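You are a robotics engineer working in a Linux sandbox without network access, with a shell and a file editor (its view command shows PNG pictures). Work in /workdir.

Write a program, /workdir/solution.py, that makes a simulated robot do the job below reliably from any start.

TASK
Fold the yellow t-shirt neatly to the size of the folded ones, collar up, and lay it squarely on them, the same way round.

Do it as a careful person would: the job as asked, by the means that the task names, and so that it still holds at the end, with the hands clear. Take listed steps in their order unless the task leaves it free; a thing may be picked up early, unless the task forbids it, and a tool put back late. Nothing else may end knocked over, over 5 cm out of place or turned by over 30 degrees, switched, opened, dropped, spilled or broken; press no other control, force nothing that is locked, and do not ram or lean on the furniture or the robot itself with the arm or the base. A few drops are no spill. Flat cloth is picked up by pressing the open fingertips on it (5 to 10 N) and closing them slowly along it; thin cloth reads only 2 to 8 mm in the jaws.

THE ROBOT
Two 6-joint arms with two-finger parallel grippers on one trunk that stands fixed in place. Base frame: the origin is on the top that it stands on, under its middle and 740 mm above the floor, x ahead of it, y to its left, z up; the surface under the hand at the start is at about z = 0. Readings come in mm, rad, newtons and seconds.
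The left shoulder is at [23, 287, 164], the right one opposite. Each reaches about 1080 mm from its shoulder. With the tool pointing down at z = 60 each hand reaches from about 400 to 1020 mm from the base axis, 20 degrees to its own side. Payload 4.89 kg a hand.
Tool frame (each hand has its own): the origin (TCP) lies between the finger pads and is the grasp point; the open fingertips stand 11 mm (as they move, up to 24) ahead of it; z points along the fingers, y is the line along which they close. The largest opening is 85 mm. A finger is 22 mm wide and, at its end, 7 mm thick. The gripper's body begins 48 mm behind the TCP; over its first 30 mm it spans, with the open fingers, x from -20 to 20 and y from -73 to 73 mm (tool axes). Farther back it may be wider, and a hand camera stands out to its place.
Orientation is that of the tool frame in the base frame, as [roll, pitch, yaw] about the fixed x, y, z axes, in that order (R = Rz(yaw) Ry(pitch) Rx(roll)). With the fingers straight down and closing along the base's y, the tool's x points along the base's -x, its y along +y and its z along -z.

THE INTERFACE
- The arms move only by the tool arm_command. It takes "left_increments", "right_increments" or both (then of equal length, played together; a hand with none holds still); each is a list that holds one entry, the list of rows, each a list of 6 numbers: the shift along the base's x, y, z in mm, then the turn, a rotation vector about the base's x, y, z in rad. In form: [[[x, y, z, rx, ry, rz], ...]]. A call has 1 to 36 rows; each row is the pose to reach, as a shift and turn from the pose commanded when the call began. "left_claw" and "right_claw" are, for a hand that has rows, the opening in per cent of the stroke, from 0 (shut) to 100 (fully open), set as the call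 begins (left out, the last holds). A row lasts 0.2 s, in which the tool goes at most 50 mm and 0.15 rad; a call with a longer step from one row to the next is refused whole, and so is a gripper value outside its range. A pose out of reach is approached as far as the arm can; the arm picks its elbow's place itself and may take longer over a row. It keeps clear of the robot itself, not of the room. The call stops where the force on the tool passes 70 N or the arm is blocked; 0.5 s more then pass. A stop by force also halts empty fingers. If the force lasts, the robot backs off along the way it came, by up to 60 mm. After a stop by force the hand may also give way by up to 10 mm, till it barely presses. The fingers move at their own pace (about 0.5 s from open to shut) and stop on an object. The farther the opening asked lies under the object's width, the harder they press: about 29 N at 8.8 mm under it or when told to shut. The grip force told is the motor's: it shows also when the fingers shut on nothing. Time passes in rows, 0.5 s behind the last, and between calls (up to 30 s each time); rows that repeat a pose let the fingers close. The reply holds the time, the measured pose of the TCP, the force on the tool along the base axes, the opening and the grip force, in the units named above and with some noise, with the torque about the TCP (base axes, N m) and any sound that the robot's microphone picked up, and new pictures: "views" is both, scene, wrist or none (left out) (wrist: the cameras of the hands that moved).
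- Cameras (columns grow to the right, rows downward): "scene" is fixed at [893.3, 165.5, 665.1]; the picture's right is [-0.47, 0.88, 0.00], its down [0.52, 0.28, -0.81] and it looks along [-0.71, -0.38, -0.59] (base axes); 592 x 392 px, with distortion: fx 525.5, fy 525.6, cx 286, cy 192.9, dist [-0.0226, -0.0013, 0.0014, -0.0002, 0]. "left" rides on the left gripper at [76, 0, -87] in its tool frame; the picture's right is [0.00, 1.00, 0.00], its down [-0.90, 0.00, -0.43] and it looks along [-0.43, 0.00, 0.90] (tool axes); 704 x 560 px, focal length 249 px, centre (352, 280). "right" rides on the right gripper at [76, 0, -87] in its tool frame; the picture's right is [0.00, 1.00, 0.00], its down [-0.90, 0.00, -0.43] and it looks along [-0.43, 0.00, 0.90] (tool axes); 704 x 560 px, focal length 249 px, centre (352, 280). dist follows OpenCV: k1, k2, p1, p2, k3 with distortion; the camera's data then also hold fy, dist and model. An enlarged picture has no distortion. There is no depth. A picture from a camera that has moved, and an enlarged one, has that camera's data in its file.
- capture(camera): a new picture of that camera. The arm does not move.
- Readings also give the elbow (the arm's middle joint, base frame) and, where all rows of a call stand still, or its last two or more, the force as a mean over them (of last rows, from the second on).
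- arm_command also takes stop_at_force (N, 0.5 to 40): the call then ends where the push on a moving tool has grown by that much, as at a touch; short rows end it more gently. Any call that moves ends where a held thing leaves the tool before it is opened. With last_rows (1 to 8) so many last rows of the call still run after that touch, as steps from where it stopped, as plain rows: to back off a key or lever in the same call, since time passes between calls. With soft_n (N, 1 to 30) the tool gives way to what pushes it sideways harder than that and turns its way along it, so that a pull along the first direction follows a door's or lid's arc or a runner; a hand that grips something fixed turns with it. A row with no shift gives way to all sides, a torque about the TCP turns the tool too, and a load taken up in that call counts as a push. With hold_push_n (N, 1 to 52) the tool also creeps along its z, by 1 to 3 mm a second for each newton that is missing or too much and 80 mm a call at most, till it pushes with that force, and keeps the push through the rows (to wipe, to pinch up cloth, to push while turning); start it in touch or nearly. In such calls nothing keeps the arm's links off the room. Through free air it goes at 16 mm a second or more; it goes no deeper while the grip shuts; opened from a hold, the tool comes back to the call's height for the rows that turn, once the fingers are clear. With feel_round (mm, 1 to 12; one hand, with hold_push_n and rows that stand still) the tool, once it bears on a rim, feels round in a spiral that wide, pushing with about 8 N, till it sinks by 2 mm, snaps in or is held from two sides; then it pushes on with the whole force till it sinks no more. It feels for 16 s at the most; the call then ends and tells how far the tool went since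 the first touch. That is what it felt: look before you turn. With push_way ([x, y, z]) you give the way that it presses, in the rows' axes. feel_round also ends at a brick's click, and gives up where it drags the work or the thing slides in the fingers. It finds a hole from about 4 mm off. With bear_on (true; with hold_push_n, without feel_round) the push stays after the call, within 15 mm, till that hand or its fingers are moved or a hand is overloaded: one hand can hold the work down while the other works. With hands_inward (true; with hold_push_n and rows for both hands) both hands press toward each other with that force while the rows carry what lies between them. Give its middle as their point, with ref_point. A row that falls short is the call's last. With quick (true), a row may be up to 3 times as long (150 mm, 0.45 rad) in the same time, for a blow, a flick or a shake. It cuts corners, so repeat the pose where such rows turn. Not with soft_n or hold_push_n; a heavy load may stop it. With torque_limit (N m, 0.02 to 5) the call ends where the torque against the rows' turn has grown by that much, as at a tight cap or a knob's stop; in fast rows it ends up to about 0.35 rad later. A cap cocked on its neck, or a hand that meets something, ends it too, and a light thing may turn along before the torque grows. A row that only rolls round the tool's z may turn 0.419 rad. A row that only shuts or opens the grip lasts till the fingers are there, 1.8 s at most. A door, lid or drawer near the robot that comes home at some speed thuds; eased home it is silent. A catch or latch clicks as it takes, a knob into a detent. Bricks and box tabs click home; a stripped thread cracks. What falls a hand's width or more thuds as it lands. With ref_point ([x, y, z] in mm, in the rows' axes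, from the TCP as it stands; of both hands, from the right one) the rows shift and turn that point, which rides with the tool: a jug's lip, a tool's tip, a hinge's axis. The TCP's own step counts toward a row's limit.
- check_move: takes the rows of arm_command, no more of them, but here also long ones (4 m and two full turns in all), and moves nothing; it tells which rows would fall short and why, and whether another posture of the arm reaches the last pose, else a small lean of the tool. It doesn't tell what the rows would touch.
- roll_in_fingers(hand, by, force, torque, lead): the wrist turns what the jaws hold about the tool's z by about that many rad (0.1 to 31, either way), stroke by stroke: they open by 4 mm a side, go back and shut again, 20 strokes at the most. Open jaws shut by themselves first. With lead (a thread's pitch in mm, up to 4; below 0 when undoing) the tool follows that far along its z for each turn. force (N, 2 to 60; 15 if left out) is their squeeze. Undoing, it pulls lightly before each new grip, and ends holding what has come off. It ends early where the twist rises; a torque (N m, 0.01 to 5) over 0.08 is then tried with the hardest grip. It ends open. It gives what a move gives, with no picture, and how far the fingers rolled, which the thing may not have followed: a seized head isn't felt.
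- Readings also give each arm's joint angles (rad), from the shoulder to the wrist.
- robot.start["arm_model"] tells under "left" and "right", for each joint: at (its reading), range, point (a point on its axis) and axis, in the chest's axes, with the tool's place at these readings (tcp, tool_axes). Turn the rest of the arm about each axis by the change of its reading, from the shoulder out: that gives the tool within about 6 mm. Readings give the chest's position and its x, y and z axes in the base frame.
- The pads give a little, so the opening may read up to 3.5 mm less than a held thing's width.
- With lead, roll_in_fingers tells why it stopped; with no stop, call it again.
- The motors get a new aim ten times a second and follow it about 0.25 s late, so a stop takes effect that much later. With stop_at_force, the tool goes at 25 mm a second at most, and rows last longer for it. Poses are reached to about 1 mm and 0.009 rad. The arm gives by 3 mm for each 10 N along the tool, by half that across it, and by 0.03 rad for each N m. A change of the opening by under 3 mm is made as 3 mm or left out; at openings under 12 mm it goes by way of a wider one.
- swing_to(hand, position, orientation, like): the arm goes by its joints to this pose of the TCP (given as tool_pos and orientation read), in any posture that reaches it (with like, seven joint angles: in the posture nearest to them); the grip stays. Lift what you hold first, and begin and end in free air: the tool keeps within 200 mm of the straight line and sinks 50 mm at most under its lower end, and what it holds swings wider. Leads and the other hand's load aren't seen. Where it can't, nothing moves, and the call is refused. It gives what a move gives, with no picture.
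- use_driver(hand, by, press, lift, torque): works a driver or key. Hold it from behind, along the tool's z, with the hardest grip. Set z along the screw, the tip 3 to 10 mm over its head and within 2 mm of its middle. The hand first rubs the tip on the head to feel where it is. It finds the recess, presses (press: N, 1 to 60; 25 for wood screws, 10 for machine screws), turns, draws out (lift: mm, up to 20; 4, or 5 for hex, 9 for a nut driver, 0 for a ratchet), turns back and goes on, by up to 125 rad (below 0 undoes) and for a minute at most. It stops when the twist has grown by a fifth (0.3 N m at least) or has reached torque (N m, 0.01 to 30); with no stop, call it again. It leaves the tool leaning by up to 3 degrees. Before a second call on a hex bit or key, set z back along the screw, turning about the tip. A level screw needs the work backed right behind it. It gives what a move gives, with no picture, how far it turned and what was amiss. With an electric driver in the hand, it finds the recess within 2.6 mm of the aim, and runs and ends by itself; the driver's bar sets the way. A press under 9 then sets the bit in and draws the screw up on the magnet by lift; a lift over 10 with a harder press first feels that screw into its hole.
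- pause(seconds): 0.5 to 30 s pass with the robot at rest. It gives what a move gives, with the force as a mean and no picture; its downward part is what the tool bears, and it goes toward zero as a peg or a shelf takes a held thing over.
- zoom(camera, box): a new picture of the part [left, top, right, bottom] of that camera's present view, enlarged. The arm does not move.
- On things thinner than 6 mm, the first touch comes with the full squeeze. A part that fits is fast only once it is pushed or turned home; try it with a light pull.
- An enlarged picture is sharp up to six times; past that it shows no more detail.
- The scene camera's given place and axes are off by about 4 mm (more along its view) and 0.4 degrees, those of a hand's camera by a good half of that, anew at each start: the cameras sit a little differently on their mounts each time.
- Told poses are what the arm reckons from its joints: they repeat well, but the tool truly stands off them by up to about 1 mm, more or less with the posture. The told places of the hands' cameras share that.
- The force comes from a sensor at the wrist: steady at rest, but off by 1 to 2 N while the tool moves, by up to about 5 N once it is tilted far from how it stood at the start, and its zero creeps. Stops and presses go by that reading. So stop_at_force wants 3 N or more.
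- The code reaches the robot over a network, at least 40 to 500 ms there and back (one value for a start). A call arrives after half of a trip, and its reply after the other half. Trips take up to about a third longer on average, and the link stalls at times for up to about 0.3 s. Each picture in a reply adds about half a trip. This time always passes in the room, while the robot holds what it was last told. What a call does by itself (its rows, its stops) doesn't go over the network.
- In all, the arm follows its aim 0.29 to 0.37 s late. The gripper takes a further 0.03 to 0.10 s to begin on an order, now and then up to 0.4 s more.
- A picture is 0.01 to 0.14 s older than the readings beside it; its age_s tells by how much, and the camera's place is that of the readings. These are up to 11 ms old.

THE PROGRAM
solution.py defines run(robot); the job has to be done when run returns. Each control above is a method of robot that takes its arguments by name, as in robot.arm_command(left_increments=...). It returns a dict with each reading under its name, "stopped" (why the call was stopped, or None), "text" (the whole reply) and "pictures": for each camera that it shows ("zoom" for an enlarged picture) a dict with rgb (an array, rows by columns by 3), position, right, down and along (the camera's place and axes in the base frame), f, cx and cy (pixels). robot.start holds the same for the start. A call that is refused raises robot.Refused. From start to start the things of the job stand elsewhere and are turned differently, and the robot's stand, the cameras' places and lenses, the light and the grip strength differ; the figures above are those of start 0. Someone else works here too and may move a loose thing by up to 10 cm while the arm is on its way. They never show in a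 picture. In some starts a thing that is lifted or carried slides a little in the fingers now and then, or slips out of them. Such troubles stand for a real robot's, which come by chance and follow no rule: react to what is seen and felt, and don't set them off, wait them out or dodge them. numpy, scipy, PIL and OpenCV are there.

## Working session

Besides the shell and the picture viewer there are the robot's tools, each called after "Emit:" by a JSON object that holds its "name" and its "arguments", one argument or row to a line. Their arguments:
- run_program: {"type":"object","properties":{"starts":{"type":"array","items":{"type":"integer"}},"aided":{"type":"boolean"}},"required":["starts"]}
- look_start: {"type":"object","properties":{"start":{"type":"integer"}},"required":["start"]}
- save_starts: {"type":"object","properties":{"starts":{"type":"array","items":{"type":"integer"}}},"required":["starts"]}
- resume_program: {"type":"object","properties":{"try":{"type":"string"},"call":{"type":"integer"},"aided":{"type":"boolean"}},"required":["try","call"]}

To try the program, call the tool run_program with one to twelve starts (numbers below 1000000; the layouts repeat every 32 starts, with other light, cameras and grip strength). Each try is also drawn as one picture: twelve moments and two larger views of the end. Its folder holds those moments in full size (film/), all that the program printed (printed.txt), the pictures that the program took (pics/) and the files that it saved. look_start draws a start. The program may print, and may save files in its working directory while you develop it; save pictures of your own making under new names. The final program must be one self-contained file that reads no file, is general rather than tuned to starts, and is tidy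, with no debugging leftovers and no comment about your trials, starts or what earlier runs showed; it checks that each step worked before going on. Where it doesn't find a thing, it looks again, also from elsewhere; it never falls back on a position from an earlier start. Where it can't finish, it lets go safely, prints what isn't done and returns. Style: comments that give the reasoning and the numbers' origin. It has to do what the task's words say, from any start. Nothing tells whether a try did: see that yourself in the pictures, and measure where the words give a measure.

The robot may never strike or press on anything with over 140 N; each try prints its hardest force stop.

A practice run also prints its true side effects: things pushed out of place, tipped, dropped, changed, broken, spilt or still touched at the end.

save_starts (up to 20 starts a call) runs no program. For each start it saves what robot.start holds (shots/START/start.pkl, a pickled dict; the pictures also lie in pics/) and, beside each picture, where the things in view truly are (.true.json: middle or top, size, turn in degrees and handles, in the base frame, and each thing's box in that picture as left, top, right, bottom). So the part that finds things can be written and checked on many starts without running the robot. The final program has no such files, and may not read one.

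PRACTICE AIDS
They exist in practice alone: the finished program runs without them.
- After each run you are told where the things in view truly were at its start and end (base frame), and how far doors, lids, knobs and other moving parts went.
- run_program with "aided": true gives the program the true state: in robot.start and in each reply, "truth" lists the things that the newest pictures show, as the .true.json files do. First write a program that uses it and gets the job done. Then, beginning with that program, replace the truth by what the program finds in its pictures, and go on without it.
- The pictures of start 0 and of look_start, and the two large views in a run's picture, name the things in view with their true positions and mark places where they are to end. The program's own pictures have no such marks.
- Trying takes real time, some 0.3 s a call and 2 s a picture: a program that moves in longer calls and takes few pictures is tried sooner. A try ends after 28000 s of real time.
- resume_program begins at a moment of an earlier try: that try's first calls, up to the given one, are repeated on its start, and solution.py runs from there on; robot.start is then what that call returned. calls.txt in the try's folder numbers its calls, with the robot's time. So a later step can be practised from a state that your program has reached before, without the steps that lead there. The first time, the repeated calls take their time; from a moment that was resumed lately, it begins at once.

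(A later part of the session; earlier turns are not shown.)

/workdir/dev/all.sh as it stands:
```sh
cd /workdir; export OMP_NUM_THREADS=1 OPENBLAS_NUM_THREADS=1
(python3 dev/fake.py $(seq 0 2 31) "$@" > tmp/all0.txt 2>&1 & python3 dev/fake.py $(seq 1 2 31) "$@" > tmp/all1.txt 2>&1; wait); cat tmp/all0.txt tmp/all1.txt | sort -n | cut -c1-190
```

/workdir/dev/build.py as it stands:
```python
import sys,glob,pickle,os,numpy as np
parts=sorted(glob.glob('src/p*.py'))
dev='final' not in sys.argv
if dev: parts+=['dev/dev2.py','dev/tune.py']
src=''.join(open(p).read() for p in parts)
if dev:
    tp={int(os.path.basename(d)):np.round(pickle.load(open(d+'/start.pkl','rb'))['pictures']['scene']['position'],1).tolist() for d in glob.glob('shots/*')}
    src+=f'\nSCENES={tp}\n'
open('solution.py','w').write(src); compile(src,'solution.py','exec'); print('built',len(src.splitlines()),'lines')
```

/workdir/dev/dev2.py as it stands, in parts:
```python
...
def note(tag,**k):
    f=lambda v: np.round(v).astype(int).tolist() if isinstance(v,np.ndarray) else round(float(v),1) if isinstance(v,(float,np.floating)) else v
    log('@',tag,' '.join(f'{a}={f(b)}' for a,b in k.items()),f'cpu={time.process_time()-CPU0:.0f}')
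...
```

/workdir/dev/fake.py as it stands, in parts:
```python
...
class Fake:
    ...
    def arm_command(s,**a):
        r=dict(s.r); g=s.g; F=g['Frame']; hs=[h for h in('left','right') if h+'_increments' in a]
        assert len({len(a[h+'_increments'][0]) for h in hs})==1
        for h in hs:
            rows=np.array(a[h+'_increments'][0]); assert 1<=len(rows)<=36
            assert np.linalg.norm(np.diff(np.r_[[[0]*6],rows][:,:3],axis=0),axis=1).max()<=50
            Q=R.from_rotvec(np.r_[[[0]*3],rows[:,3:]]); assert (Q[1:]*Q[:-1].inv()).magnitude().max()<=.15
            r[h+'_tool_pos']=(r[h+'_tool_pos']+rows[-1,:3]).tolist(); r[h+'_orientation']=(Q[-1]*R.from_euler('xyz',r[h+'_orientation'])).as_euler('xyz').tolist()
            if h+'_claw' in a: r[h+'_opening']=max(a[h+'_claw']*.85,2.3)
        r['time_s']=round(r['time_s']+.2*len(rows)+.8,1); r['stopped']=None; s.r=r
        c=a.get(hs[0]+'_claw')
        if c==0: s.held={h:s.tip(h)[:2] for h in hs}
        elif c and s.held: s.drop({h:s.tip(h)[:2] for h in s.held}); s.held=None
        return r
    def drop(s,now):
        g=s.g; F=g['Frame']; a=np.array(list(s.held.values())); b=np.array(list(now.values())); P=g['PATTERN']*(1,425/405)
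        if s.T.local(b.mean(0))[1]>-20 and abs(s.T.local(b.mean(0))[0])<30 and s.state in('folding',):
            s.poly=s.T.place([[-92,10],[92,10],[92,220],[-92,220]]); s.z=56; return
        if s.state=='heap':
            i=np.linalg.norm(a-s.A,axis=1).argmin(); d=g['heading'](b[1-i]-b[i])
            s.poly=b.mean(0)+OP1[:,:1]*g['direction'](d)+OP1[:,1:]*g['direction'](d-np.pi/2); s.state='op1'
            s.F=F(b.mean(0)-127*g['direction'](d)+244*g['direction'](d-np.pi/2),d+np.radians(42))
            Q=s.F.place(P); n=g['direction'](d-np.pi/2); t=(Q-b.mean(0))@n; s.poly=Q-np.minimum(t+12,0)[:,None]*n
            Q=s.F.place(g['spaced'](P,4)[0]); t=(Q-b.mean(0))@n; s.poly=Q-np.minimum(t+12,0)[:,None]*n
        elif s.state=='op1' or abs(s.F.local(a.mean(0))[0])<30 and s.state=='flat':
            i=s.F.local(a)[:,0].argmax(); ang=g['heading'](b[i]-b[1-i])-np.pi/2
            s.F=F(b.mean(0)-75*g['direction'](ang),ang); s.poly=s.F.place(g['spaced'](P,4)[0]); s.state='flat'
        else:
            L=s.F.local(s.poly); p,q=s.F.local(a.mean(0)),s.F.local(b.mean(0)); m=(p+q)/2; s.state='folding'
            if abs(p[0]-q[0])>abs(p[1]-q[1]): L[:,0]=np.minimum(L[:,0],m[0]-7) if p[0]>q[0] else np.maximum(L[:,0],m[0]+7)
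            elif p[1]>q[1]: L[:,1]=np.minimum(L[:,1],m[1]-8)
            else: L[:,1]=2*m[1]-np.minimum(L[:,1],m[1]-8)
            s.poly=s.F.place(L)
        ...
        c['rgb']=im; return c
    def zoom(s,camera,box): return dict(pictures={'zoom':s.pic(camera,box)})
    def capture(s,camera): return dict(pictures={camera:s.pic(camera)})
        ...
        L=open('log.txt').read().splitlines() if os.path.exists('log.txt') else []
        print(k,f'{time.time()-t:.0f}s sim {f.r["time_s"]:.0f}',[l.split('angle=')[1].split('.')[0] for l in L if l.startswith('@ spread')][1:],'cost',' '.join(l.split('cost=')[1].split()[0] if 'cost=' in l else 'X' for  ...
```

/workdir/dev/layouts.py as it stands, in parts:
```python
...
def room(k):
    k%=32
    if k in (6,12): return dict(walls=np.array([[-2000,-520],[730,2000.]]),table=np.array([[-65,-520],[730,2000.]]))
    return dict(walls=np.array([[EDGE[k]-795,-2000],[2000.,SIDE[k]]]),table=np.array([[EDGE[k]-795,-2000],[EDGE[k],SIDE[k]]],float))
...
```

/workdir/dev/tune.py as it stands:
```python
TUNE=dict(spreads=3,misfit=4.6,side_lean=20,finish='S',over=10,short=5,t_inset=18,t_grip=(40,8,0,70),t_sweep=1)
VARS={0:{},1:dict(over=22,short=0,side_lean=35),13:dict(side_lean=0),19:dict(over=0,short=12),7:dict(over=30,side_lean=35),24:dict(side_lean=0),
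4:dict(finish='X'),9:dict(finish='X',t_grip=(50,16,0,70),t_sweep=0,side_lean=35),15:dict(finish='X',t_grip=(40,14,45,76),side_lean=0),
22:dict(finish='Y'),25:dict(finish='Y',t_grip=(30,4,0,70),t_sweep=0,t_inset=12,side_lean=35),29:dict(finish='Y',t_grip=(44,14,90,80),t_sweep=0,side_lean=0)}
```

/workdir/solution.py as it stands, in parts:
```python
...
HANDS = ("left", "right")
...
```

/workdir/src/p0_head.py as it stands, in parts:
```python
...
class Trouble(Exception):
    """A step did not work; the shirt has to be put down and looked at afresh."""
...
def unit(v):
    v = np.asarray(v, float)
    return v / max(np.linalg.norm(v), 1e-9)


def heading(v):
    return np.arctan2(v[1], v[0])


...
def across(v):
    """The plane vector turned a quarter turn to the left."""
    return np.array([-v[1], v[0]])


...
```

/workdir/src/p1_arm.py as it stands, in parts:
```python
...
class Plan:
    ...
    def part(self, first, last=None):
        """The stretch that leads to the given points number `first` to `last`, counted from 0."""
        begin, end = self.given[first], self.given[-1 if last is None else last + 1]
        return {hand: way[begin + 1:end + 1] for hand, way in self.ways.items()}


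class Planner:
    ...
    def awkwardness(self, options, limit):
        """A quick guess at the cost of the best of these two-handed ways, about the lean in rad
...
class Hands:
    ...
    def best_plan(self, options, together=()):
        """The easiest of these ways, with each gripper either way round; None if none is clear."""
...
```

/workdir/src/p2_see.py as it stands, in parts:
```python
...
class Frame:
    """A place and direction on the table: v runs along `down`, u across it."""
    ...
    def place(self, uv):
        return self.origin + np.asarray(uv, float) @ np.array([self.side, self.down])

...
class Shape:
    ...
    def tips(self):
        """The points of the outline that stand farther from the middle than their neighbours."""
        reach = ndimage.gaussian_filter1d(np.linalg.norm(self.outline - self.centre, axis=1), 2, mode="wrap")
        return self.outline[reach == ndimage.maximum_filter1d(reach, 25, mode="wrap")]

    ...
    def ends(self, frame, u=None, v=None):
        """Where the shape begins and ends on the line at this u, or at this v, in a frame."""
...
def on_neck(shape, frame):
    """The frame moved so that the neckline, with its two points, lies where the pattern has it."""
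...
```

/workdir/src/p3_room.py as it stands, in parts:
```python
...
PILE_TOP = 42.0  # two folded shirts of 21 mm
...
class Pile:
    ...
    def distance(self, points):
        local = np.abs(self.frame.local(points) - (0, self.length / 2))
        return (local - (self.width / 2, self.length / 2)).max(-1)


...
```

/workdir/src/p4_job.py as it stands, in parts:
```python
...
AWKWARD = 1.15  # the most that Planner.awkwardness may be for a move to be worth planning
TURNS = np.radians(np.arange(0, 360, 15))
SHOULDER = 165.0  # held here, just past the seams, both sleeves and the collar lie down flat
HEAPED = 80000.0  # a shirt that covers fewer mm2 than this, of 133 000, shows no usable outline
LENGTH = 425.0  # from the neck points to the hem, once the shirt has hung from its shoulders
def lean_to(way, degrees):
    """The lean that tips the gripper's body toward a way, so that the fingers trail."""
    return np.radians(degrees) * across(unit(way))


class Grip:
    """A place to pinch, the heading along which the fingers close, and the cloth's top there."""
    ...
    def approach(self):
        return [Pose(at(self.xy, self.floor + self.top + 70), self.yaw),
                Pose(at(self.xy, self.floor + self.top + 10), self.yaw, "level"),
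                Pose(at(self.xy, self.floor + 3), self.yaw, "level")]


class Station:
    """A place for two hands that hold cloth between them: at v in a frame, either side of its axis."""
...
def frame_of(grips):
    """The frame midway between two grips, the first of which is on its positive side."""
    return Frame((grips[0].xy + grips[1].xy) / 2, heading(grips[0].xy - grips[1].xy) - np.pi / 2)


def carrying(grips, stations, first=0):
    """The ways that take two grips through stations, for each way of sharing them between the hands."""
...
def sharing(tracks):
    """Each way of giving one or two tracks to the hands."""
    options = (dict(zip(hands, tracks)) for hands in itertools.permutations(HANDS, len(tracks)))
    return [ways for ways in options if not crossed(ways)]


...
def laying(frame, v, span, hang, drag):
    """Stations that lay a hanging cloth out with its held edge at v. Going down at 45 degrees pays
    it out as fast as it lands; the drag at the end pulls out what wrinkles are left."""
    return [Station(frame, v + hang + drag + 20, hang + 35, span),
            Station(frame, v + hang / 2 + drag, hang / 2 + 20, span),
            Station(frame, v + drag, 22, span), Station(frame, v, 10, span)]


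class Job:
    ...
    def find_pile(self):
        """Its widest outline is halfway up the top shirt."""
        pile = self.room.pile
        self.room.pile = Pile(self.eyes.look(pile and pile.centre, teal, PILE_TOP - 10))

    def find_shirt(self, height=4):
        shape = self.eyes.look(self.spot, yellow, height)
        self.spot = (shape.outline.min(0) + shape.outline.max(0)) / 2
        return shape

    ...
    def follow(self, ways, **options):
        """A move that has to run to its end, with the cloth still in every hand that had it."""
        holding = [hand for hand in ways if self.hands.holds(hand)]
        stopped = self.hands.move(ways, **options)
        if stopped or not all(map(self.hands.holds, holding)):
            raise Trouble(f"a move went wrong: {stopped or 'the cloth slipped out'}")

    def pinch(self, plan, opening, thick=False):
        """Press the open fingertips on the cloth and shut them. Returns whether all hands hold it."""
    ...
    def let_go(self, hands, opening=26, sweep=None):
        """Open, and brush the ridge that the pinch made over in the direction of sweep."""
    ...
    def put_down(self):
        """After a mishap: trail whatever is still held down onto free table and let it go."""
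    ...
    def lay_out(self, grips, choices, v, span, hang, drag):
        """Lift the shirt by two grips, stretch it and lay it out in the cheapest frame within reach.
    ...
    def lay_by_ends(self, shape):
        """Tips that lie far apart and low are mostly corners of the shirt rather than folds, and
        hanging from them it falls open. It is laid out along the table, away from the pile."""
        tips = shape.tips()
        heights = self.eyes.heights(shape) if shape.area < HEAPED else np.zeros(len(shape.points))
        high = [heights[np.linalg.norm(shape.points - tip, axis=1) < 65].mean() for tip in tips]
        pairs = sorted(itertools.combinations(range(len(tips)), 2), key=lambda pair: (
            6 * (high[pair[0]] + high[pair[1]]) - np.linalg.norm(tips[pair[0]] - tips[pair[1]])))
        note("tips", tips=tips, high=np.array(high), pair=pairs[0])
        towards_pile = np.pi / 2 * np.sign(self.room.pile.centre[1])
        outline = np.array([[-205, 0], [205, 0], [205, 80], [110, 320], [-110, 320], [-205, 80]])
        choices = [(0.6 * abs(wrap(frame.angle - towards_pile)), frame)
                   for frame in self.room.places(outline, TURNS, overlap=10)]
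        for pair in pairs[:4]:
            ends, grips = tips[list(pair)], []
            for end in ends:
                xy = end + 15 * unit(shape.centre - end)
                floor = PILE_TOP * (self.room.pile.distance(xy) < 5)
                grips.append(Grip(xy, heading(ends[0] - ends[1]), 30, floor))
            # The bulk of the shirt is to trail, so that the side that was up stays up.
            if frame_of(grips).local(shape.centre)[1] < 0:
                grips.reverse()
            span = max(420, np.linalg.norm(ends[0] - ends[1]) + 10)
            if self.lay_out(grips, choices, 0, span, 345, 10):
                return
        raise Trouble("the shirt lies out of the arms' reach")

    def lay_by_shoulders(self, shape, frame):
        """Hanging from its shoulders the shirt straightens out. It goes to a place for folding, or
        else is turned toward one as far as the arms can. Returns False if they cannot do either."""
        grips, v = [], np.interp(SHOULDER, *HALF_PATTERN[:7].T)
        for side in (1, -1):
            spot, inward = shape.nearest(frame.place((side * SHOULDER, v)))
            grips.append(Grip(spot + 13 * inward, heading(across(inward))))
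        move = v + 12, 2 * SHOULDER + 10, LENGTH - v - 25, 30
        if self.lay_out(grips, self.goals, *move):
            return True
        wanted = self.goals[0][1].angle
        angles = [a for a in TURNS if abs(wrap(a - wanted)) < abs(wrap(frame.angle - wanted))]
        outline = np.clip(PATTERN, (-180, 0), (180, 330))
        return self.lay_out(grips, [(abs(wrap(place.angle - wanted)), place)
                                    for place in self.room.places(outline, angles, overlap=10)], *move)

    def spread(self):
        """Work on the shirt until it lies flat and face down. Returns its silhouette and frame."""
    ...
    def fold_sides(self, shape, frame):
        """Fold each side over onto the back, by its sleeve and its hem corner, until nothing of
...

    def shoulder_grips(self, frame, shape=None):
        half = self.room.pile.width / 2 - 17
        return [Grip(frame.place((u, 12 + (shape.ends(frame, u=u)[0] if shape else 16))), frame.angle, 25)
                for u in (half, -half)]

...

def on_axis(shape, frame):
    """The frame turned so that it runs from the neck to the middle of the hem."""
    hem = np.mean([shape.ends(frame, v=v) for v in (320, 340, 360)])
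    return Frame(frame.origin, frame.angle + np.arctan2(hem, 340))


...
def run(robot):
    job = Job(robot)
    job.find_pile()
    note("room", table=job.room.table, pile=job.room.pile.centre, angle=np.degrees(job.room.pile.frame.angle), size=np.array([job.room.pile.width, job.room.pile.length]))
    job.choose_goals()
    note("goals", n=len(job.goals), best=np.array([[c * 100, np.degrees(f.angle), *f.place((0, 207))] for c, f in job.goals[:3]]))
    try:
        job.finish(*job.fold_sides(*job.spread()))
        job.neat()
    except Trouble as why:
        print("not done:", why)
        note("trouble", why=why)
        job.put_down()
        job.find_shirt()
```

View /workdir/tmp/a.png

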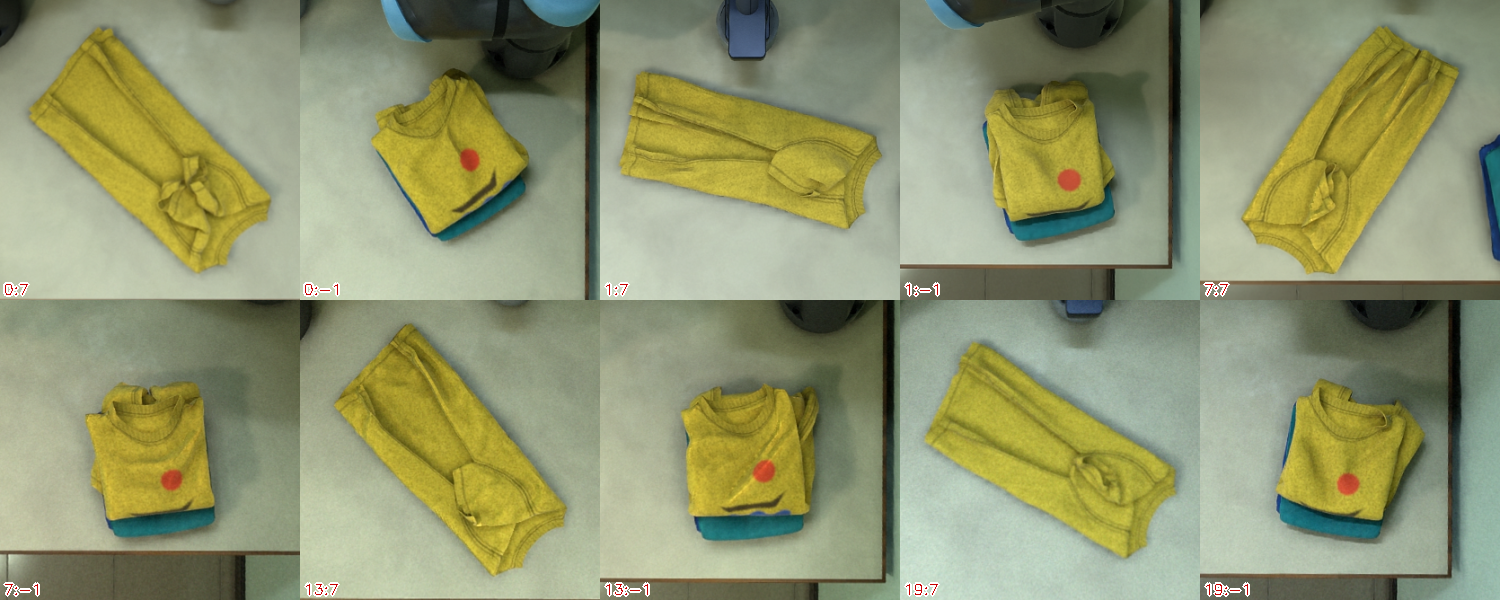

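```bash
cd /workdir && python3 - <<'E'
s=open('src/p4_job.py').read()
i=s.index('    def shoulder_grips(self'); j=s.index('def on_axis(shape')
new='''    def shoulder_grips(self, frame):
        u, v, closing, _ = TUNE["grip"]
        return [Grip(frame.place((side * u, v)), frame.angle + side * np.radians(closing), 25) for side in (1, -1)]

    def zigzag(self, length):
        """Stations that lower the hanging strip onto the pile: hem first, out toward the folded
        edge with the front down, and back again, which turns the collar up."""
        pile, (u, v, *_) = self.room.pile, TUNE["grip"]
        back = Frame(pile.frame.origin, pile.frame.angle + np.pi)
        hang, hem = length - v - 16, 2 * pile.length + TUNE["hem"] - length
        turn = pile.length + TUNE["over"]
        top = PILE_TOP + hang - (turn - hem)
        wish = lean_to(back.down, TUNE["end_lean"])
        return [Station(back, 25 - hem, PILE_TOP + hang + 40, 2 * u), Station(back, -hem, PILE_TOP + hang, 2 * u),
                Station(back, -turn, top, 2 * u),
                Station(back, -(turn + v) / 2 + 20, (top + PILE_TOP + 24) / 2 + 25, 2 * u, wish / 2),
                Station(back, -v - TUNE["short"], PILE_TOP + 24, 2 * u, wish)]

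    def finish_options(self, frame):
        over_pile = Station(Frame(self.room.pile.centre, self.room.pile.frame.angle + np.pi), 0, 260, 150)
        return [{hand: way[:1] for hand, way in ways.items()}
                for ways in carrying(self.shoulder_grips(frame), [over_pile], first=2)]

    def lower_onto_pile(self, plan, first):
        self.hands.reply = self.hands.robot.pause(seconds=TUNE["pause"])
        self.follow(plan.part(first, first), step=20, views="scene")
        self.follow(plan.part(first + 1), step=30)
        self.let_go(HANDS, sweep=-self.room.pile.frame.down)
        self.spot = self.room.pile.centre

    def finish(self, shape, frame):
        self.length = length = np.mean([shape.ends(frame, u=u)[1] for u in (-50, 0, 50)])
        widths = np.array([shape.ends(frame, v=v) for v in (60, 150, 250, 380)])
        note("strip", length=length, widths=widths)
        grips = self.shoulder_grips(frame)
        stations = self.zigzag(length)
        start, span = frame_of(grips), stations[0].span
        stations[:0] = [Station(start, 30, 150, span), Station(start, 60, stations[0].z - PILE_TOP, span)]
        plan = self.hands.best_plan(carrying(grips, stations), together=[5])
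        if not plan or not self.pinch(plan, TUNE["grip"][3], thick=True):
            raise Trouble("the strip cannot be taken")
        self.follow(plan.part(3, 5), step=40)
        self.lower_onto_pile(plan, 6)

    def take_back(self, again):
        """Pick the shirt off the pile by its shoulders, the way it came."""
        u, v, closing, opening = TUNE["regrip"]
        stations = self.zigzag(self.length)
        back = stations[0].frame
        grips = [Grip(back.place((side * u, -v)), back.angle - side * np.radians(closing), 35, PILE_TOP) for side in (1, -1)]
        up = [Station(back, s.v, s.z, 2 * u) for s in stations[3::-1]]
        if again:
            plan = self.hands.best_plan(carrying(grips, up + stations[1:]))
            if not plan or not self.pinch(plan, opening, thick=True):
                raise Trouble("the shirt cannot be taken off the pile")
            self.follow(plan.part(3, 6), step=40)
            self.lower_onto_pile(plan, 7)
            return
        frame = self.strip
        down = laying(frame, v, 2 * u, self.length - v - 25, 30)
        plan = self.hands.best_plan(carrying(grips, up + [Station(frame, down[0].v, up[-1].z, 2 * u)] + down), together=[7])
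        if not plan or not self.pinch(plan, opening, thick=True):
            raise Trouble("the shirt cannot be taken off the pile")
        self.follow(plan.part(3, 6), step=40, views="scene")
        self.follow(plan.part(7), step=40)
        self.let_go(HANDS, sweep=-frame.down)
        self.spot = frame.place((0, 210))

    def neat(self):
        pile = self.room.pile
        shape = self.find_shirt(PILE_TOP + 14)
        local = pile.frame.local(shape.outline)
        off = np.r_[local.min(0) - (-pile.width / 2, 0), local.max(0) - (pile.width / 2, pile.length)]
        note("result", off=off, fill=100 * shape.area / np.prod(np.ptp(local, axis=0)), print=shape.print_area)
        return np.abs(off).max() < 20


'''
s=s[:i]+new+s[j:]
i=s.index('    try:\n        job.finish(*job.fold')
s=s[:i]+'''    try:
        shape, job.strip = job.fold_sides(*job.spread())
        job.find_pile()
        job.finish(shape, job.strip)
        job.neat()
        for step in TUNE["then"]:
            TUNE.update(step)
            job.take_back(TUNE["again"])
            if not TUNE["again"]:
                shape = job.find_shirt(8)
                frame, misfit = on_neck(shape, job.strip)
                note("back", misfit=misfit, area=shape.area)
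                shape, job.strip = job.fold_sides(shape, frame)
                job.find_pile()
                job.finish(shape, job.strip)
            job.neat()
    except Trouble as why:
        print("not done:", why)
        note("trouble", why=why)
        job.put_down()
        job.find_shirt()
'''
s=s.replace('''SHOULDER = 165.0  # held here, just past the seams, both sleeves and the collar lie down flat
''','')
s=s.replace("grips, v = [], np.interp(SHOULDER,","SHOULDER = TUNE['shoulder']\n        grips, v = [], np.interp(SHOULDER,")
open('src/p4_job.py','w').write(s)

s=open('dev/fake.py').read()
s=s.replace("""            r[h+'_tool_pos']=(r[h+'_tool_pos']+rows[-1,:3]).tolist();""","""            j=list(r[h+'_joint angles']); m=1 if h=='right' else -1; yaw=m*(j[0]-j[-1])
            for A in (Q*R.from_euler('xyz',r[h+'_orientation'])).as_matrix():
                pv=np.cross([0,0,-1],A[:,2]); y=R.from_rotvec(-g['unit'](pv)*np.arctan2(np.linalg.norm(pv),-A[2,2])).apply(A[:,1]); yaw+=g['wrap'](g['heading'](y)-np.pi/2-yaw)
            j[-1]=j[0]-m*yaw; r[h+'_joint angles']=j
            r[h+'_tool_pos']=(r[h+'_tool_pos']+rows[-1,:3]).tolist();""")
s=s.replace("s.A=A\n","s.A=A; s.B=B; s.ab=None\n")
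s=s.replace("            i=np.linalg.norm(a-s.A,axis=1).argmin();","            s.ab=max(np.linalg.norm(a-P_,axis=1).min() for P_ in (s.A,s.B))<45\n            i=np.linalg.norm(a-s.A,axis=1).argmin();")
s=s.replace("s.z=56; return\n","s.z=56; s.state='pile'; return\n        if s.state=='pile':\n            if s.T.local(b.mean(0))[1]>-20 and abs(s.T.local(b.mean(0))[0])<30: return\n            s.poly=s.strip; s.z=8; s.state='folding'; return\n")
s=s.replace("            s.poly=s.T.place([[-92,10]","            s.strip=s.poly; s.poly=s.T.place([[-92,10]")
s=s.replace("    def zoom(s,","    def pause(s,seconds): return s.r\n    def zoom(s,")
s=s.replace("print(k,f'{time","print(k,'AB' if f.ab else '--',f'{time")
s=s.replace("[l[:60] for l in L if","[l[:60] for l in L[-9:] if")
open('dev/fake.py','w').write(s)
open('dev/tune.py','w').write('''TUNE=dict(spreads=3,misfit=4.6,side_lean=15,shoulder=165,grip=(75,28,0,32),regrip=(72,24,0,24),hem=56,over=48,short=5,end_lean=30,pause=2,then=[],again=False)
VARS={}
''')
E
python3 dev/build.py && time bash dev/all.sh
```

```text
built 1331 lines
0 AB 10s sim 126 ['222', '224'] cost 0.4 0.7 0.3 0.4 0.9 ['@ result off=[-1, 11, 1, 2] fill=99.5 print=0.0 cpu=10']
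1 AB 10s sim 131 ['222', '255'] cost 0.4 0.3 0.1 0.6 0.9 ['@ result off=[0, 11, 0, 3] fill=99.9 print=0.0 cpu=10']
2 AB 11s sim 137 ['222', '89'] cost 0.4 0.1 0.3 0.0 1.2 ['@ result off=[-1, 11, 1, 2] fill=99.6 print=0.0 cpu=11']
3 AB 16s sim 135 ['222', '104'] cost 0.4 0.3 0.5 0.1 2.0 ['']
4 AB 14s sim 138 ['222', '104'] cost 0.6 0.3 0.4 0.0 1.1 ['@ result off=[-1, 13, 1, 3] fill=102.0 print=0.0 cpu=14']
5 AB 17s sim 108 ['222', '255'] cost 1.3 0.3 0.1 0.4 X ['@ trouble why=the strip cannot be taken cpu=16']
6 AB 11s sim 101 ['27', '-0'] cost 0.5 0.4 0.0 0.1 X ['@ trouble why=the strip cannot be taken cpu=11']
7 AB 12s sim 130 ['222', '149'] cost 0.3 1.0 0.4 0.3 0.4 ['@ result off=[-1, 11, 1, 2] fill=99.7 print=0.0 cpu=12']
8 AB 10s sim 130 ['222', '225'] cost 0.6 0.7 0.4 0.8 0.9 ['@ result off=[-1, 11, 1, 1] fill=99.5 print=0.0 cpu=10']
9 AB 13s sim 128 ['222', '209'] cost 0.4 0.6 0.4 0.5 1.0 ['@ result off=[-1, 11, 1, 2] fill=99.6 print=0.0 cpu=13']
10 AB 13s sim 137 ['222', '104'] cost 0.3 0.1 0.5 0.0 1.6 ['@ result off=[-1, 11, 0, 2] fill=99.7 print=0.0 cpu=13']
11 AB 11s sim 138 ['222', '240'] cost 0.6 0.6 0.3 0.4 1.2 ['@ result off=[-1, 11, 1, 2] fill=99.6 print=0.0 cpu=11']
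12 -- 13s sim 102 ['42', '-0'] cost 1.0 0.3 0.0 0.1 X ['@ trouble why=the strip cannot be taken cpu=13']
13 AB 10s sim 126 ['222', '225'] cost 0.4 0.4 0.3 0.6 0.6 ['@ result off=[-1, 11, 1, 2] fill=99.6 print=0.0 cpu=10']
14 -- 13s sim 160 ['222', '149'] cost 0.6 1.3 X 1.3 0.3 1.3 ['@ result off=[-1, 12, 0, 2] fill=99.7 print=0.0 cpu=13']
15 AB 9s sim 128 ['222', '240'] cost 0.4 0.3 0.2 0.6 1.0 ['@ result off=[-1, 11, 1, 2] fill=99.6 print=0.0 cpu=9']
16 AB 18s sim 136 ['222', '119'] cost 1.0 0.6 0.5 0.3 1.6 ['@ result off=[0, 11, 0, 2] fill=99.9 print=0.0 cpu=17']
17 AB 8s sim 126 ['222', '240'] cost 0.3 0.6 0.3 0.4 1.2 ['@ result off=[-1, 12, 1, 2] fill=99.7 print=0.0 cpu=8']
18 AB 10s sim 131 ['222', '255'] cost 0.4 0.1 0.0 0.4 1.2 ['@ result off=[-1, 11, 1, 2] fill=99.6 print=0.0 cpu=10']
19 AB 10s sim 125 ['222', '225'] cost 0.4 0.4 0.3 0.6 0.7 ['@ result off=[0, 11, 0, 1] fill=99.8 print=0.0 cpu=10']
20 AB 20s sim 149 ['222', '209'] cost 0.7 1.2 0.4 X 1.0 1.9 ['']
21 AB 15s sim 137 ['222', '240'] cost 0.8 0.3 0.2 0.6 0.9 ['@ result off=[-1, 11, 1, 2] fill=99.6 print=0.0 cpu=15']
22 AB 9s sim 125 ['222', '240'] cost 0.4 0.3 0.2 0.3 0.9 ['@ result off=[-1, 11, 1, 1] fill=99.8 print=0.0 cpu=9']
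23 AB 12s sim 113 ['222', '104'] cost 0.9 0.3 0.5 0.1 X ['@ trouble why=the strip cannot be taken cpu=12']
24 -- 12s sim 132 ['207', '239'] cost 0.6 0.6 0.4 1.0 0.7 ['@ result off=[-1, 11, 0, 1] fill=99.8 print=0.0 cpu=12']
25 AB 9s sim 129 ['222', '240'] cost 0.3 0.6 0.3 0.4 1.1 ['@ result off=[-1, 11, 1, 2] fill=99.6 print=0.0 cpu=9']
26 AB 10s sim 128 ['222', '149'] cost 0.4 0.7 0.5 0.3 1.0 ['@ result off=[-1, 11, 1, 2] fill=99.7 print=0.0 cpu=10']
27 AB 12s sim 145 ['222', '89'] cost 0.4 0.1 0.3 0.0 1.7 ['@ result off=[-1, 12, 1, 1] fill=99.7 print=0.0 cpu=12']
28 AB 12s sim 129 ['222', '239'] cost 1.5 0.6 0.4 1.0 0.7 ['@ result off=[-1, 11, 1, 1] fill=99.7 print=0.0 cpu=12']
29 AB 11s sim 128 ['222', '209'] cost 0.6 0.6 0.4 0.5 0.9 ['@ result off=[-1, 11, 1, 2] fill=99.7 print=0.0 cpu=11']
30 -- 15s sim 135 ['222', '119'] cost 0.6 0.4 0.4 0.0 1.3 ['@ result off=[-1, 11, 1, 2] fill=99.5 print=0.0 cpu=15']
31 AB 9s sim 130 ['222', '239'] cost 0.4 0.7 0.4 0.4 0.9 ['@ result off=[-1, 10, 1, 2] fill=99.7 print=0.0 cpu=9']
real	3m21.700s
user	6m18.812s
sys	0m4.162s
```

```bash
cd /workdir && for k in 3 20; do tail -22 tmp/f$k/log.txt | grep -v '^  #' | cut -c1-260 | grep -E "noroom|Trouble|in [a-z_]+$"; done; for k in 12 14 24 28 30 5; do grep -E "^@ (room|tips|lay)" tmp/f$k/log.txt | head -3 | cut -c1-220; done
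```

```text
  File "solution.py", line 1277, in run
  File "solution.py", line 930, in find_shirt
  File "solution.py", line 817, in look
  File "solution.py", line 804, in _picture
  File "solution.py", line 454, in travel
  File "solution.py", line 1311, in _move
  File "solution.py", line 409, in move
    raise Trouble("the arms have no room for a move")
Trouble: the arms have no room for a move
  File "solution.py", line 1277, in run
  File "solution.py", line 930, in find_shirt
  File "solution.py", line 817, in look
  File "solution.py", line 804, in _picture
  File "solution.py", line 454, in travel
  File "solution.py", line 1311, in _move
  File "solution.py", line 409, in move
    raise Trouble("the arms have no room for a move")
Trouble: the arms have no room for a move
@ room table=[[-220, -520], [734, 900]] pile=[229, -243] angle=170.0 size=[184, 221] cpu=1
@ tips tips=[[142, -26], [226, -44], [302, -28], [160, 194], [90, 82]] high=[39, 40, 40, 40, 11] pair=(2, 4) cpu=5
@ lay cost=1.0 angle=270.0 at=[399, 263] cpu=10
@ room table=[[-220, -900], [460, 624]] pile=[306, 479] angle=11.0 size=[185, 222] cpu=1
@ tips tips=[[242, -102], [302, 14], [242, 120], [158, 132], [84, 110]] high=[40, 11, 39, 40, 40] pair=(1, 4) cpu=3
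@ lay cost=0.6 angle=90.0 at=[249, -263] cpu=6
@ room table=[[-220, -900], [510, 524]] pile=[365, 287] angle=2.0 size=[184, 220] cpu=1
@ tips tips=[[266, -208], [326, -92], [268, 10], [180, 24], [106, 2]] high=[40, 11, 38, 40, 40] pair=(1, 4) cpu=3
@ lay cost=0.6 angle=75.0 at=[285, -234] cpu=8
@ room table=[[-220, -900], [510, 524]] pile=[352, 281] angle=5.0 size=[185, 222] cpu=1
@ tips tips=[[282, -122], [354, -12], [308, 96], [226, 118], [148, 106]] high=[40, 11, 39, 40, 40] pair=(1, 4) cpu=3
@ lay cost=1.5 angle=90.0 at=[299, -213] cpu=8
@ room table=[[-220, -900], [558, 724]] pile=[354, 528] angle=336.0 size=[184, 221] cpu=1
@ tips tips=[[310, 56], [402, 148], [376, 268], [300, 304], [222, 306]] high=[40, 11, 39, 40, 40] pair=(1, 4) cpu=6
@ lay cost=0.6 angle=90.0 at=[347, -263] cpu=9
@ room table=[[-220, -900], [510, 774]] pile=[284, 553] angle=9.0 size=[184, 221] cpu=1
@ tips tips=[[322, 116], [366, 238], [294, 334], [208, 336], [138, 306]] high=[40, 11, 39, 40, 40] pair=(1, 4) cpu=5
@ lay cost=1.3 angle=90.0 at=[299, -263] cpu=13
```

```bash
cd /workdir && python3 - <<'E'
s=open('src/p4_job.py').read()
i=s.index('        for pair in pairs[:4]:'); j=s.index('        raise Trouble("the shirt lies out of the arms')
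s=s[:i]+'''        for pair in pairs[:4]:
            ends = tips[list(pair)]
            # The bulk of the shirt is to trail, so that the side that was up stays up.
            if across(ends[0] - ends[1]) @ (shape.centre - ends[0]) > 0:
                ends = ends[::-1]
            spots = [end + 15 * unit(shape.centre - end) for end in ends]
            # The fingers close along the line between the ends, unless something is in the way.
            options = []
            for twists in itertools.product(np.radians([0, -35, 35, -70, 70]), repeat=2):
                grips = [Grip(xy, heading(ends[0] - ends[1]) + twist, 30, PILE_TOP * (self.room.pile.distance(xy) < 5))
                         for xy, twist in zip(spots, twists)]
                cost = self.planner.awkwardness(sharing([grip.approach()[2:] for grip in grips]), AWKWARD)
                if cost < AWKWARD:
                    options.append((cost + 0.3 * np.abs(twists).sum(), grips, twists))
            span = max(420, np.linalg.norm(ends[0] - ends[1]) + 10)
            for cost, grips, twists in sorted(options, key=lambda option: option[0])[:4]:
                note("ends", cost=cost, twists=np.degrees(twists))
                if self.lay_out(grips, choices, 0, span, 345, 10):
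                    return
'''+s[j:]
open('src/p4_job.py','w').write(s)
E
python3 dev/build.py; export OMP_NUM_THREADS=1; (python3 dev/fake.py 12 14 24 0 > tmp/o1 & python3 dev/fake.py 28 30 5 16 > tmp/o2; wait; cat tmp/o1 tmp/o2|cut -c1-150); for k in 12 14 24 28 30 5 16 0; do echo $k; grep -E "^@ (ends|lay)" tmp/f$k/log.txt | head -6 | cut -c1-220; done; grep -h noroom tmp/f3/log.txt tmp/f20/log.txt; grep -h "@ room" tmp/f3/log.txt tmp/f20/log.txt
```

```text
built 1338 lines
12 AB 12s sim 100 ['42', '-0'] cost 0.6 0.3 0.0 0.1 X ['@ trouble why=the strip cannot be taken cpu=12']
14 AB 13s sim 161 ['222', '149'] cost 0.4 1.3 X 1.3 0.3 1.3 ['@ result off=[-1, 12, 0, 2] fill=99.7 print=0.0 cpu=13']
24 AB 12s sim 131 ['222', '239'] cost 0.9 0.6 0.4 1.0 0.7 ['@ result off=[-1, 11, 0, 1] fill=99.8 print=0.0 cpu=12']
0 AB 9s sim 126 ['222', '224'] cost 0.4 0.7 0.3 0.4 0.9 ['@ result off=[-1, 11, 1, 2] fill=99.5 print=0.0 cpu=9']
28 AB 13s sim 129 ['222', '239'] cost 1.5 0.6 0.4 1.0 0.7 ['@ result off=[-1, 11, 1, 1] fill=99.7 print=0.0 cpu=13']
30 AB 16s sim 135 ['222', '119'] cost 0.6 0.4 0.4 0.0 1.3 ['@ result off=[-1, 11, 1, 2] fill=99.5 print=0.0 cpu=16']
5 AB 16s sim 109 ['222', '255'] cost 1.3 0.3 0.1 0.4 X ['@ trouble why=the strip cannot be taken cpu=16']
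16 AB 13s sim 144 ['222', '104'] cost 0.6 0.3 0.5 0.1 1.6 ['@ result off=[0, 11, 0, 2] fill=99.9 print=0.0 cpu=13']
12
@ ends cost=0.0 twists=[0, 0] cpu=5
@ ends cost=0.2 twists=[0, -35] cpu=6
@ ends cost=0.2 twists=[0, 35] cpu=7
@ ends cost=0.2 twists=[-35, 0] cpu=7
@ lay cost=0.6 angle=270.0 at=[399, 263] cpu=9
@ lay cost=0.3 angle=0.0 at=[202, 100] cpu=11
14
@ ends cost=0.0 twists=[0, 0] cpu=3
@ ends cost=0.2 twists=[0, -35] cpu=4
@ lay cost=0.4 angle=90.0 at=[249, -263] cpu=6
@ lay cost=1.3 angle=150.0 at=[427, -299] cpu=8
24
@ ends cost=0.6 twists=[0, -35] cpu=3
@ lay cost=0.9 angle=90.0 at=[299, -213] cpu=8
@ lay cost=0.6 angle=240.0 at=[356, 121] cpu=10
28
@ ends cost=0.0 twists=[0, 0] cpu=4
@ lay cost=1.5 angle=90.0 at=[299, -213] cpu=9
@ lay cost=0.6 angle=240.0 at=[356, 121] cpu=11
30
@ ends cost=0.5 twists=[0, 0] cpu=6
@ ends cost=0.6 twists=[0, 35] cpu=8
@ lay cost=0.6 angle=90.0 at=[347, -263] cpu=9
@ lay cost=0.4 angle=120.0 at=[404, -171] cpu=12
5
@ ends cost=0.7 twists=[35, 0] cpu=5
@ lay cost=1.3 angle=90.0 at=[299, -163] cpu=13
@ lay cost=0.3 angle=255.0 at=[300, 216] cpu=14
16
@ ends cost=0.5 twists=[0, -35] cpu=4
@ lay cost=0.6 angle=90.0 at=[299, -213] cpu=6
@ lay cost=0.3 angle=105.0 at=[300, -216] cpu=7
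0
@ ends cost=0.0 twists=[0, 0] cpu=4
@ lay cost=0.4 angle=90.0 at=[347, -188] cpu=5
@ lay cost=0.7 angle=225.0 at=[470, 40] cpu=6
@ noroom -4 {'left': ([199, 628, 66], 87, [20, 35]), 'right': ([191, 478, 66], 87, [31, 54])} -> {'left': [([338, 558, 464], 10, [0, 5]), ([337, 549, 500], 0, [0, 6])], 'right': [([438, -249, 313], 10, [0, 0]), ([450, -340, 330], 0, [0, 0])]}
@ noroom -4 {'left': ([199, 628, 66], 87, [20, 35]), 'right': ([191, 478, 66], 87, [31, 54])} -> {'left': [([338, 558, 464], 10, [0, 5]), ([337, 549, 500], 0, [0, 6])], 'right': [([438, -249, 313], 10, [0, 0]), ([450, -340, 330], 0, [0, 0])]}
@ noroom -11 {'left': ([161, 670, 66], 94, [20, 35]), 'right': ([172, 521, 66], 94, [31, 54])} -> {'left': [([311, 608, 468], 9, [0, 5]), ([308, 601, 500], 0, [0, 6])], 'right': [([439, -254, 315], 9, [0, 0]), ([450, -340, 330], 0, [0, 0])]}
@ noroom -11 {'left': ([161, 670, 66], 94, [20, 35]), 'right': ([172, 521, 66], 94, [31, 54])} -> {'left': [([311, 608, 468], 9, [0, 5]), ([308, 601, 500], 0, [0, 6])], 'right': [([439, -254, 315], 9, [0, 0]), ([450, -340, 330], 0, [0, 0])]}
@ room table=[[-220, -900], [510, 674]] pile=[273, 549] angle=357.1 size=[184, 222] cpu=1
@ room table=[[-220, -900], [460, 724]] pile=[244, 601] angle=3.9 size=[184, 221] cpu=1
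```

```bash
cd /workdir && cat > dev/tune.py <<'E'
TUNE=dict(spreads=3,misfit=4.6,side_lean=15,shoulder=165,grip=(75,28,0,32),regrip=(72,24,0,24),hem=56,over=48,short=5,end_lean=30,pause=2,then=[],again=False)
G1,G2,G3,G4,G5=(75,28,0,32),(62,40,0,32),(80,46,90,30),(70,36,0,44),(74,34,-30,36)
def V(sh,g,g2,first,**k):
    t=[dict(again=True),dict(again=False,grip=g2)]
    return dict(shoulder=sh,grip=g,then=t if first else t[::-1],**k)
VARS={0:V(165,G1,G2,0),1:V(180,G1,G4,1),7:V(195,G1,G5,0),8:V(180,G2,G1,1,regrip=(60,14,0,20)),9:V(195,G2,G4,0,regrip=(60,14,0,20)),13:V(165,G4,G1,1),15:V(180,G4,G2,0,regrip=(76,30,0,32)),
19:V(195,G5,G1,1,regrip=(76,30,0,32)),21:V(180,G5,G4,0),24:V(180,G1,G5,0,end_lean=45),26:V(150,G3,G1,0),29:V(195,G3,G5,0,end_lean=45)}
E
python3 dev/build.py; export OMP_NUM_THREADS=1; (python3 dev/fake.py 0 1 7 8 9 13 > tmp/o1 & python3 dev/fake.py 15 19 21 24 26 29 > tmp/o2; wait; cat tmp/o1 tmp/o2|cut -c1-190)
```

```text
built 1343 lines
0 AB 10s sim 128 ['222', '224'] cost 0.4 0.7 0.3 0.4 0.9 X ['@ result off=[-1, 11, 1, 2] fill=99.5 print=0.0 cpu=9', '@ trouble why=the shirt cannot be taken off the pile cpu=9']
1 AB 19s sim 226 ['222', '240'] cost 0.5 0.7 0.3 0.4 1.2 1.4 1.2 0.8 ['@ result off=[0, 11, 1, 2] fill=99.9 print=0.0 cpu=18']
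7 AB 12s sim 223 ['222', '210'] cost 0.3 0.7 0.6 0.5 0.4 0.7 0.3 0.3 ['@ result off=[-1, 11, 1, 2] fill=99.7 print=0.0 cpu=12']
8 AB 11s sim 136 ['222', '225'] cost 0.6 0.7 0.4 0.6 0.9 X ['@ result off=[-1, 11, 1, 1] fill=99.5 print=0.0 cpu=11', '@ trouble why=the shirt cannot be taken off the pile cpu=11']
9 AB 11s sim 141 ['222', '210'] cost 0.4 0.7 0.5 0.4 1.1 X ['@ result off=[-1, 11, 1, 2] fill=99.6 print=0.0 cpu=11', '@ trouble why=the shirt cannot be taken off the pile cpu=11']
13 AB 15s sim 217 ['222', '225'] cost 0.4 0.4 0.3 0.6 0.6 0.9 0.9 0.6 ['@ result off=[-1, 11, 1, 2] fill=99.7 print=0.0 cpu=15']
15 AB 9s sim 132 ['222', '240'] cost 0.4 0.3 0.1 1.1 0.9 X ['@ result off=[-1, 11, 1, 2] fill=99.6 print=0.0 cpu=9', '@ trouble why=the shirt cannot be taken off the pile cpu=9']
19 AB 13s sim 219 ['222', '225'] cost 0.4 0.4 0.3 0.4 0.7 1.6 1.5 0.7 ['@ result off=[-1, 11, 1, 1] fill=99.7 print=0.0 cpu=13']
21 AB 13s sim 128 ['222', '225'] cost 0.8 0.4 0.3 0.6 0.9 X ['@ result off=[-1, 11, 1, 2] fill=99.6 print=0.0 cpu=13', '@ trouble why=the shirt cannot be taken off the pile cpu=13']
24 AB 19s sim 137 ['222', '225'] cost 0.9 0.6 0.4 0.6 0.8 X ['@ result off=[-1, 11, 0, 1] fill=99.8 print=0.0 cpu=18', '@ trouble why=the shirt cannot be taken off the pile cpu=19']
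26 AB 10s sim 130 ['222', '149'] cost 0.4 0.6 0.6 0.3 0.8 X ['@ result off=[-1, 11, 1, 2] fill=99.7 print=0.0 cpu=9', '@ trouble why=the shirt cannot be taken off the pile cpu=9']
29 AB 12s sim 131 ['222', '210'] cost 0.6 0.7 0.6 0.5 1.1 X ['@ result off=[-1, 11, 1, 2] fill=99.7 print=0.0 cpu=12', '@ trouble why=the shirt cannot be taken off the pile cpu=12']
```

```bash
cd /workdir && cat > dev/tune.py <<'E'
TUNE=dict(spreads=3,misfit=4.6,side_lean=15,shoulder=165,grip=(75,28,0,32),regrip=(70,22,90,28),hem=56,over=48,short=5,end_lean=30,pause=2,then=[],again=False)
G1,G2,G3,G4,G5=(75,28,0,32),(62,40,0,32),(80,46,90,30),(70,36,0,44),(74,34,-30,36)
def V(sh,g,g2,first,**k):
    t=[dict(again=True),dict(again=False,grip=g2)]
    return dict(shoulder=sh,grip=g,then=t if first else t[::-1],**k)
VARS={0:V(165,G1,G2,0),1:V(180,G1,G4,1,regrip=(72,24,0,24)),7:V(195,G1,G5,0,regrip=(72,24,0,24)),8:V(180,G2,G1,1),9:V(195,G2,G4,0,regrip=(80,32,90,26)),13:V(165,G4,G1,1,regrip=(60,14,0,20)),15:V(180,G4,G2,0,regrip=(80,32,90,26)),
19:V(195,G5,G1,1,regrip=(76,30,0,32)),21:V(180,G5,G4,0,regrip=(62,14,90,22)),24:V(180,G1,G5,0,end_lean=45),26:V(150,G3,G1,0),29:V(195,G3,G5,0,end_lean=45,regrip=(62,14,90,22))}
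E
python3 dev/build.py; export OMP_NUM_THREADS=1; (python3 dev/fake.py 0  8 9 13 15 > tmp/o1 & python3 dev/fake.py  21 24 26 29 > tmp/o2; wait; cat tmp/o1 tmp/o2|cut -c1-190)
```

```text
built 1343 lines
0 AB 10s sim 128 ['222', '224'] cost 0.4 0.7 0.3 0.4 0.9 X ['@ result off=[-1, 11, 1, 2] fill=99.5 print=0.0 cpu=9', '@ trouble why=the shirt cannot be taken off the pile cpu=10']
8 AB 13s sim 169 ['222', '225'] cost 0.6 0.7 0.4 0.6 0.9 1.4 X ['@ result off=[-1, 11, 1, 1] fill=99.5 print=0.0 cpu=12', '@ trouble why=the shirt cannot be taken off the pile cpu=13']
9 AB 12s sim 141 ['222', '210'] cost 0.4 0.7 0.5 0.4 1.1 X ['@ result off=[-1, 11, 1, 2] fill=99.6 print=0.0 cpu=11', '@ trouble why=the shirt cannot be taken off the pile cpu=11']
13 AB 12s sim 128 ['222', '225'] cost 0.4 0.4 0.3 0.6 0.6 X ['@ result off=[-1, 11, 1, 2] fill=99.6 print=0.0 cpu=10', '@ trouble why=the shirt cannot be taken off the pile cpu=12']
15 AB 10s sim 132 ['222', '240'] cost 0.4 0.3 0.1 1.1 0.9 X ['@ result off=[-1, 11, 1, 2] fill=99.6 print=0.0 cpu=10', '@ trouble why=the shirt cannot be taken off the pile cpu=10']
21 AB 13s sim 128 ['222', '225'] cost 0.8 0.4 0.3 0.6 0.9 X ['@ result off=[-1, 11, 1, 2] fill=99.6 print=0.0 cpu=13', '@ trouble why=the shirt cannot be taken off the pile cpu=13']
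24 AB 19s sim 137 ['222', '225'] cost 0.9 0.6 0.4 0.6 0.8 X ['@ result off=[-1, 11, 0, 1] fill=99.8 print=0.0 cpu=18', '@ trouble why=the shirt cannot be taken off the pile cpu=19']
26 AB 15s sim 225 ['222', '149'] cost 0.4 0.6 0.6 0.3 0.8 1.8 1.0 1.8 ['@ result off=[-1, 11, 1, 2] fill=99.4 print=0.0 cpu=15']
29 AB 15s sim 217 ['222', '210'] cost 0.6 0.7 0.6 0.5 1.1 1.1 1.1 1.1 ['@ result off=[-1, 12, 1, 2] fill=99.7 print=0.0 cpu=15']
```

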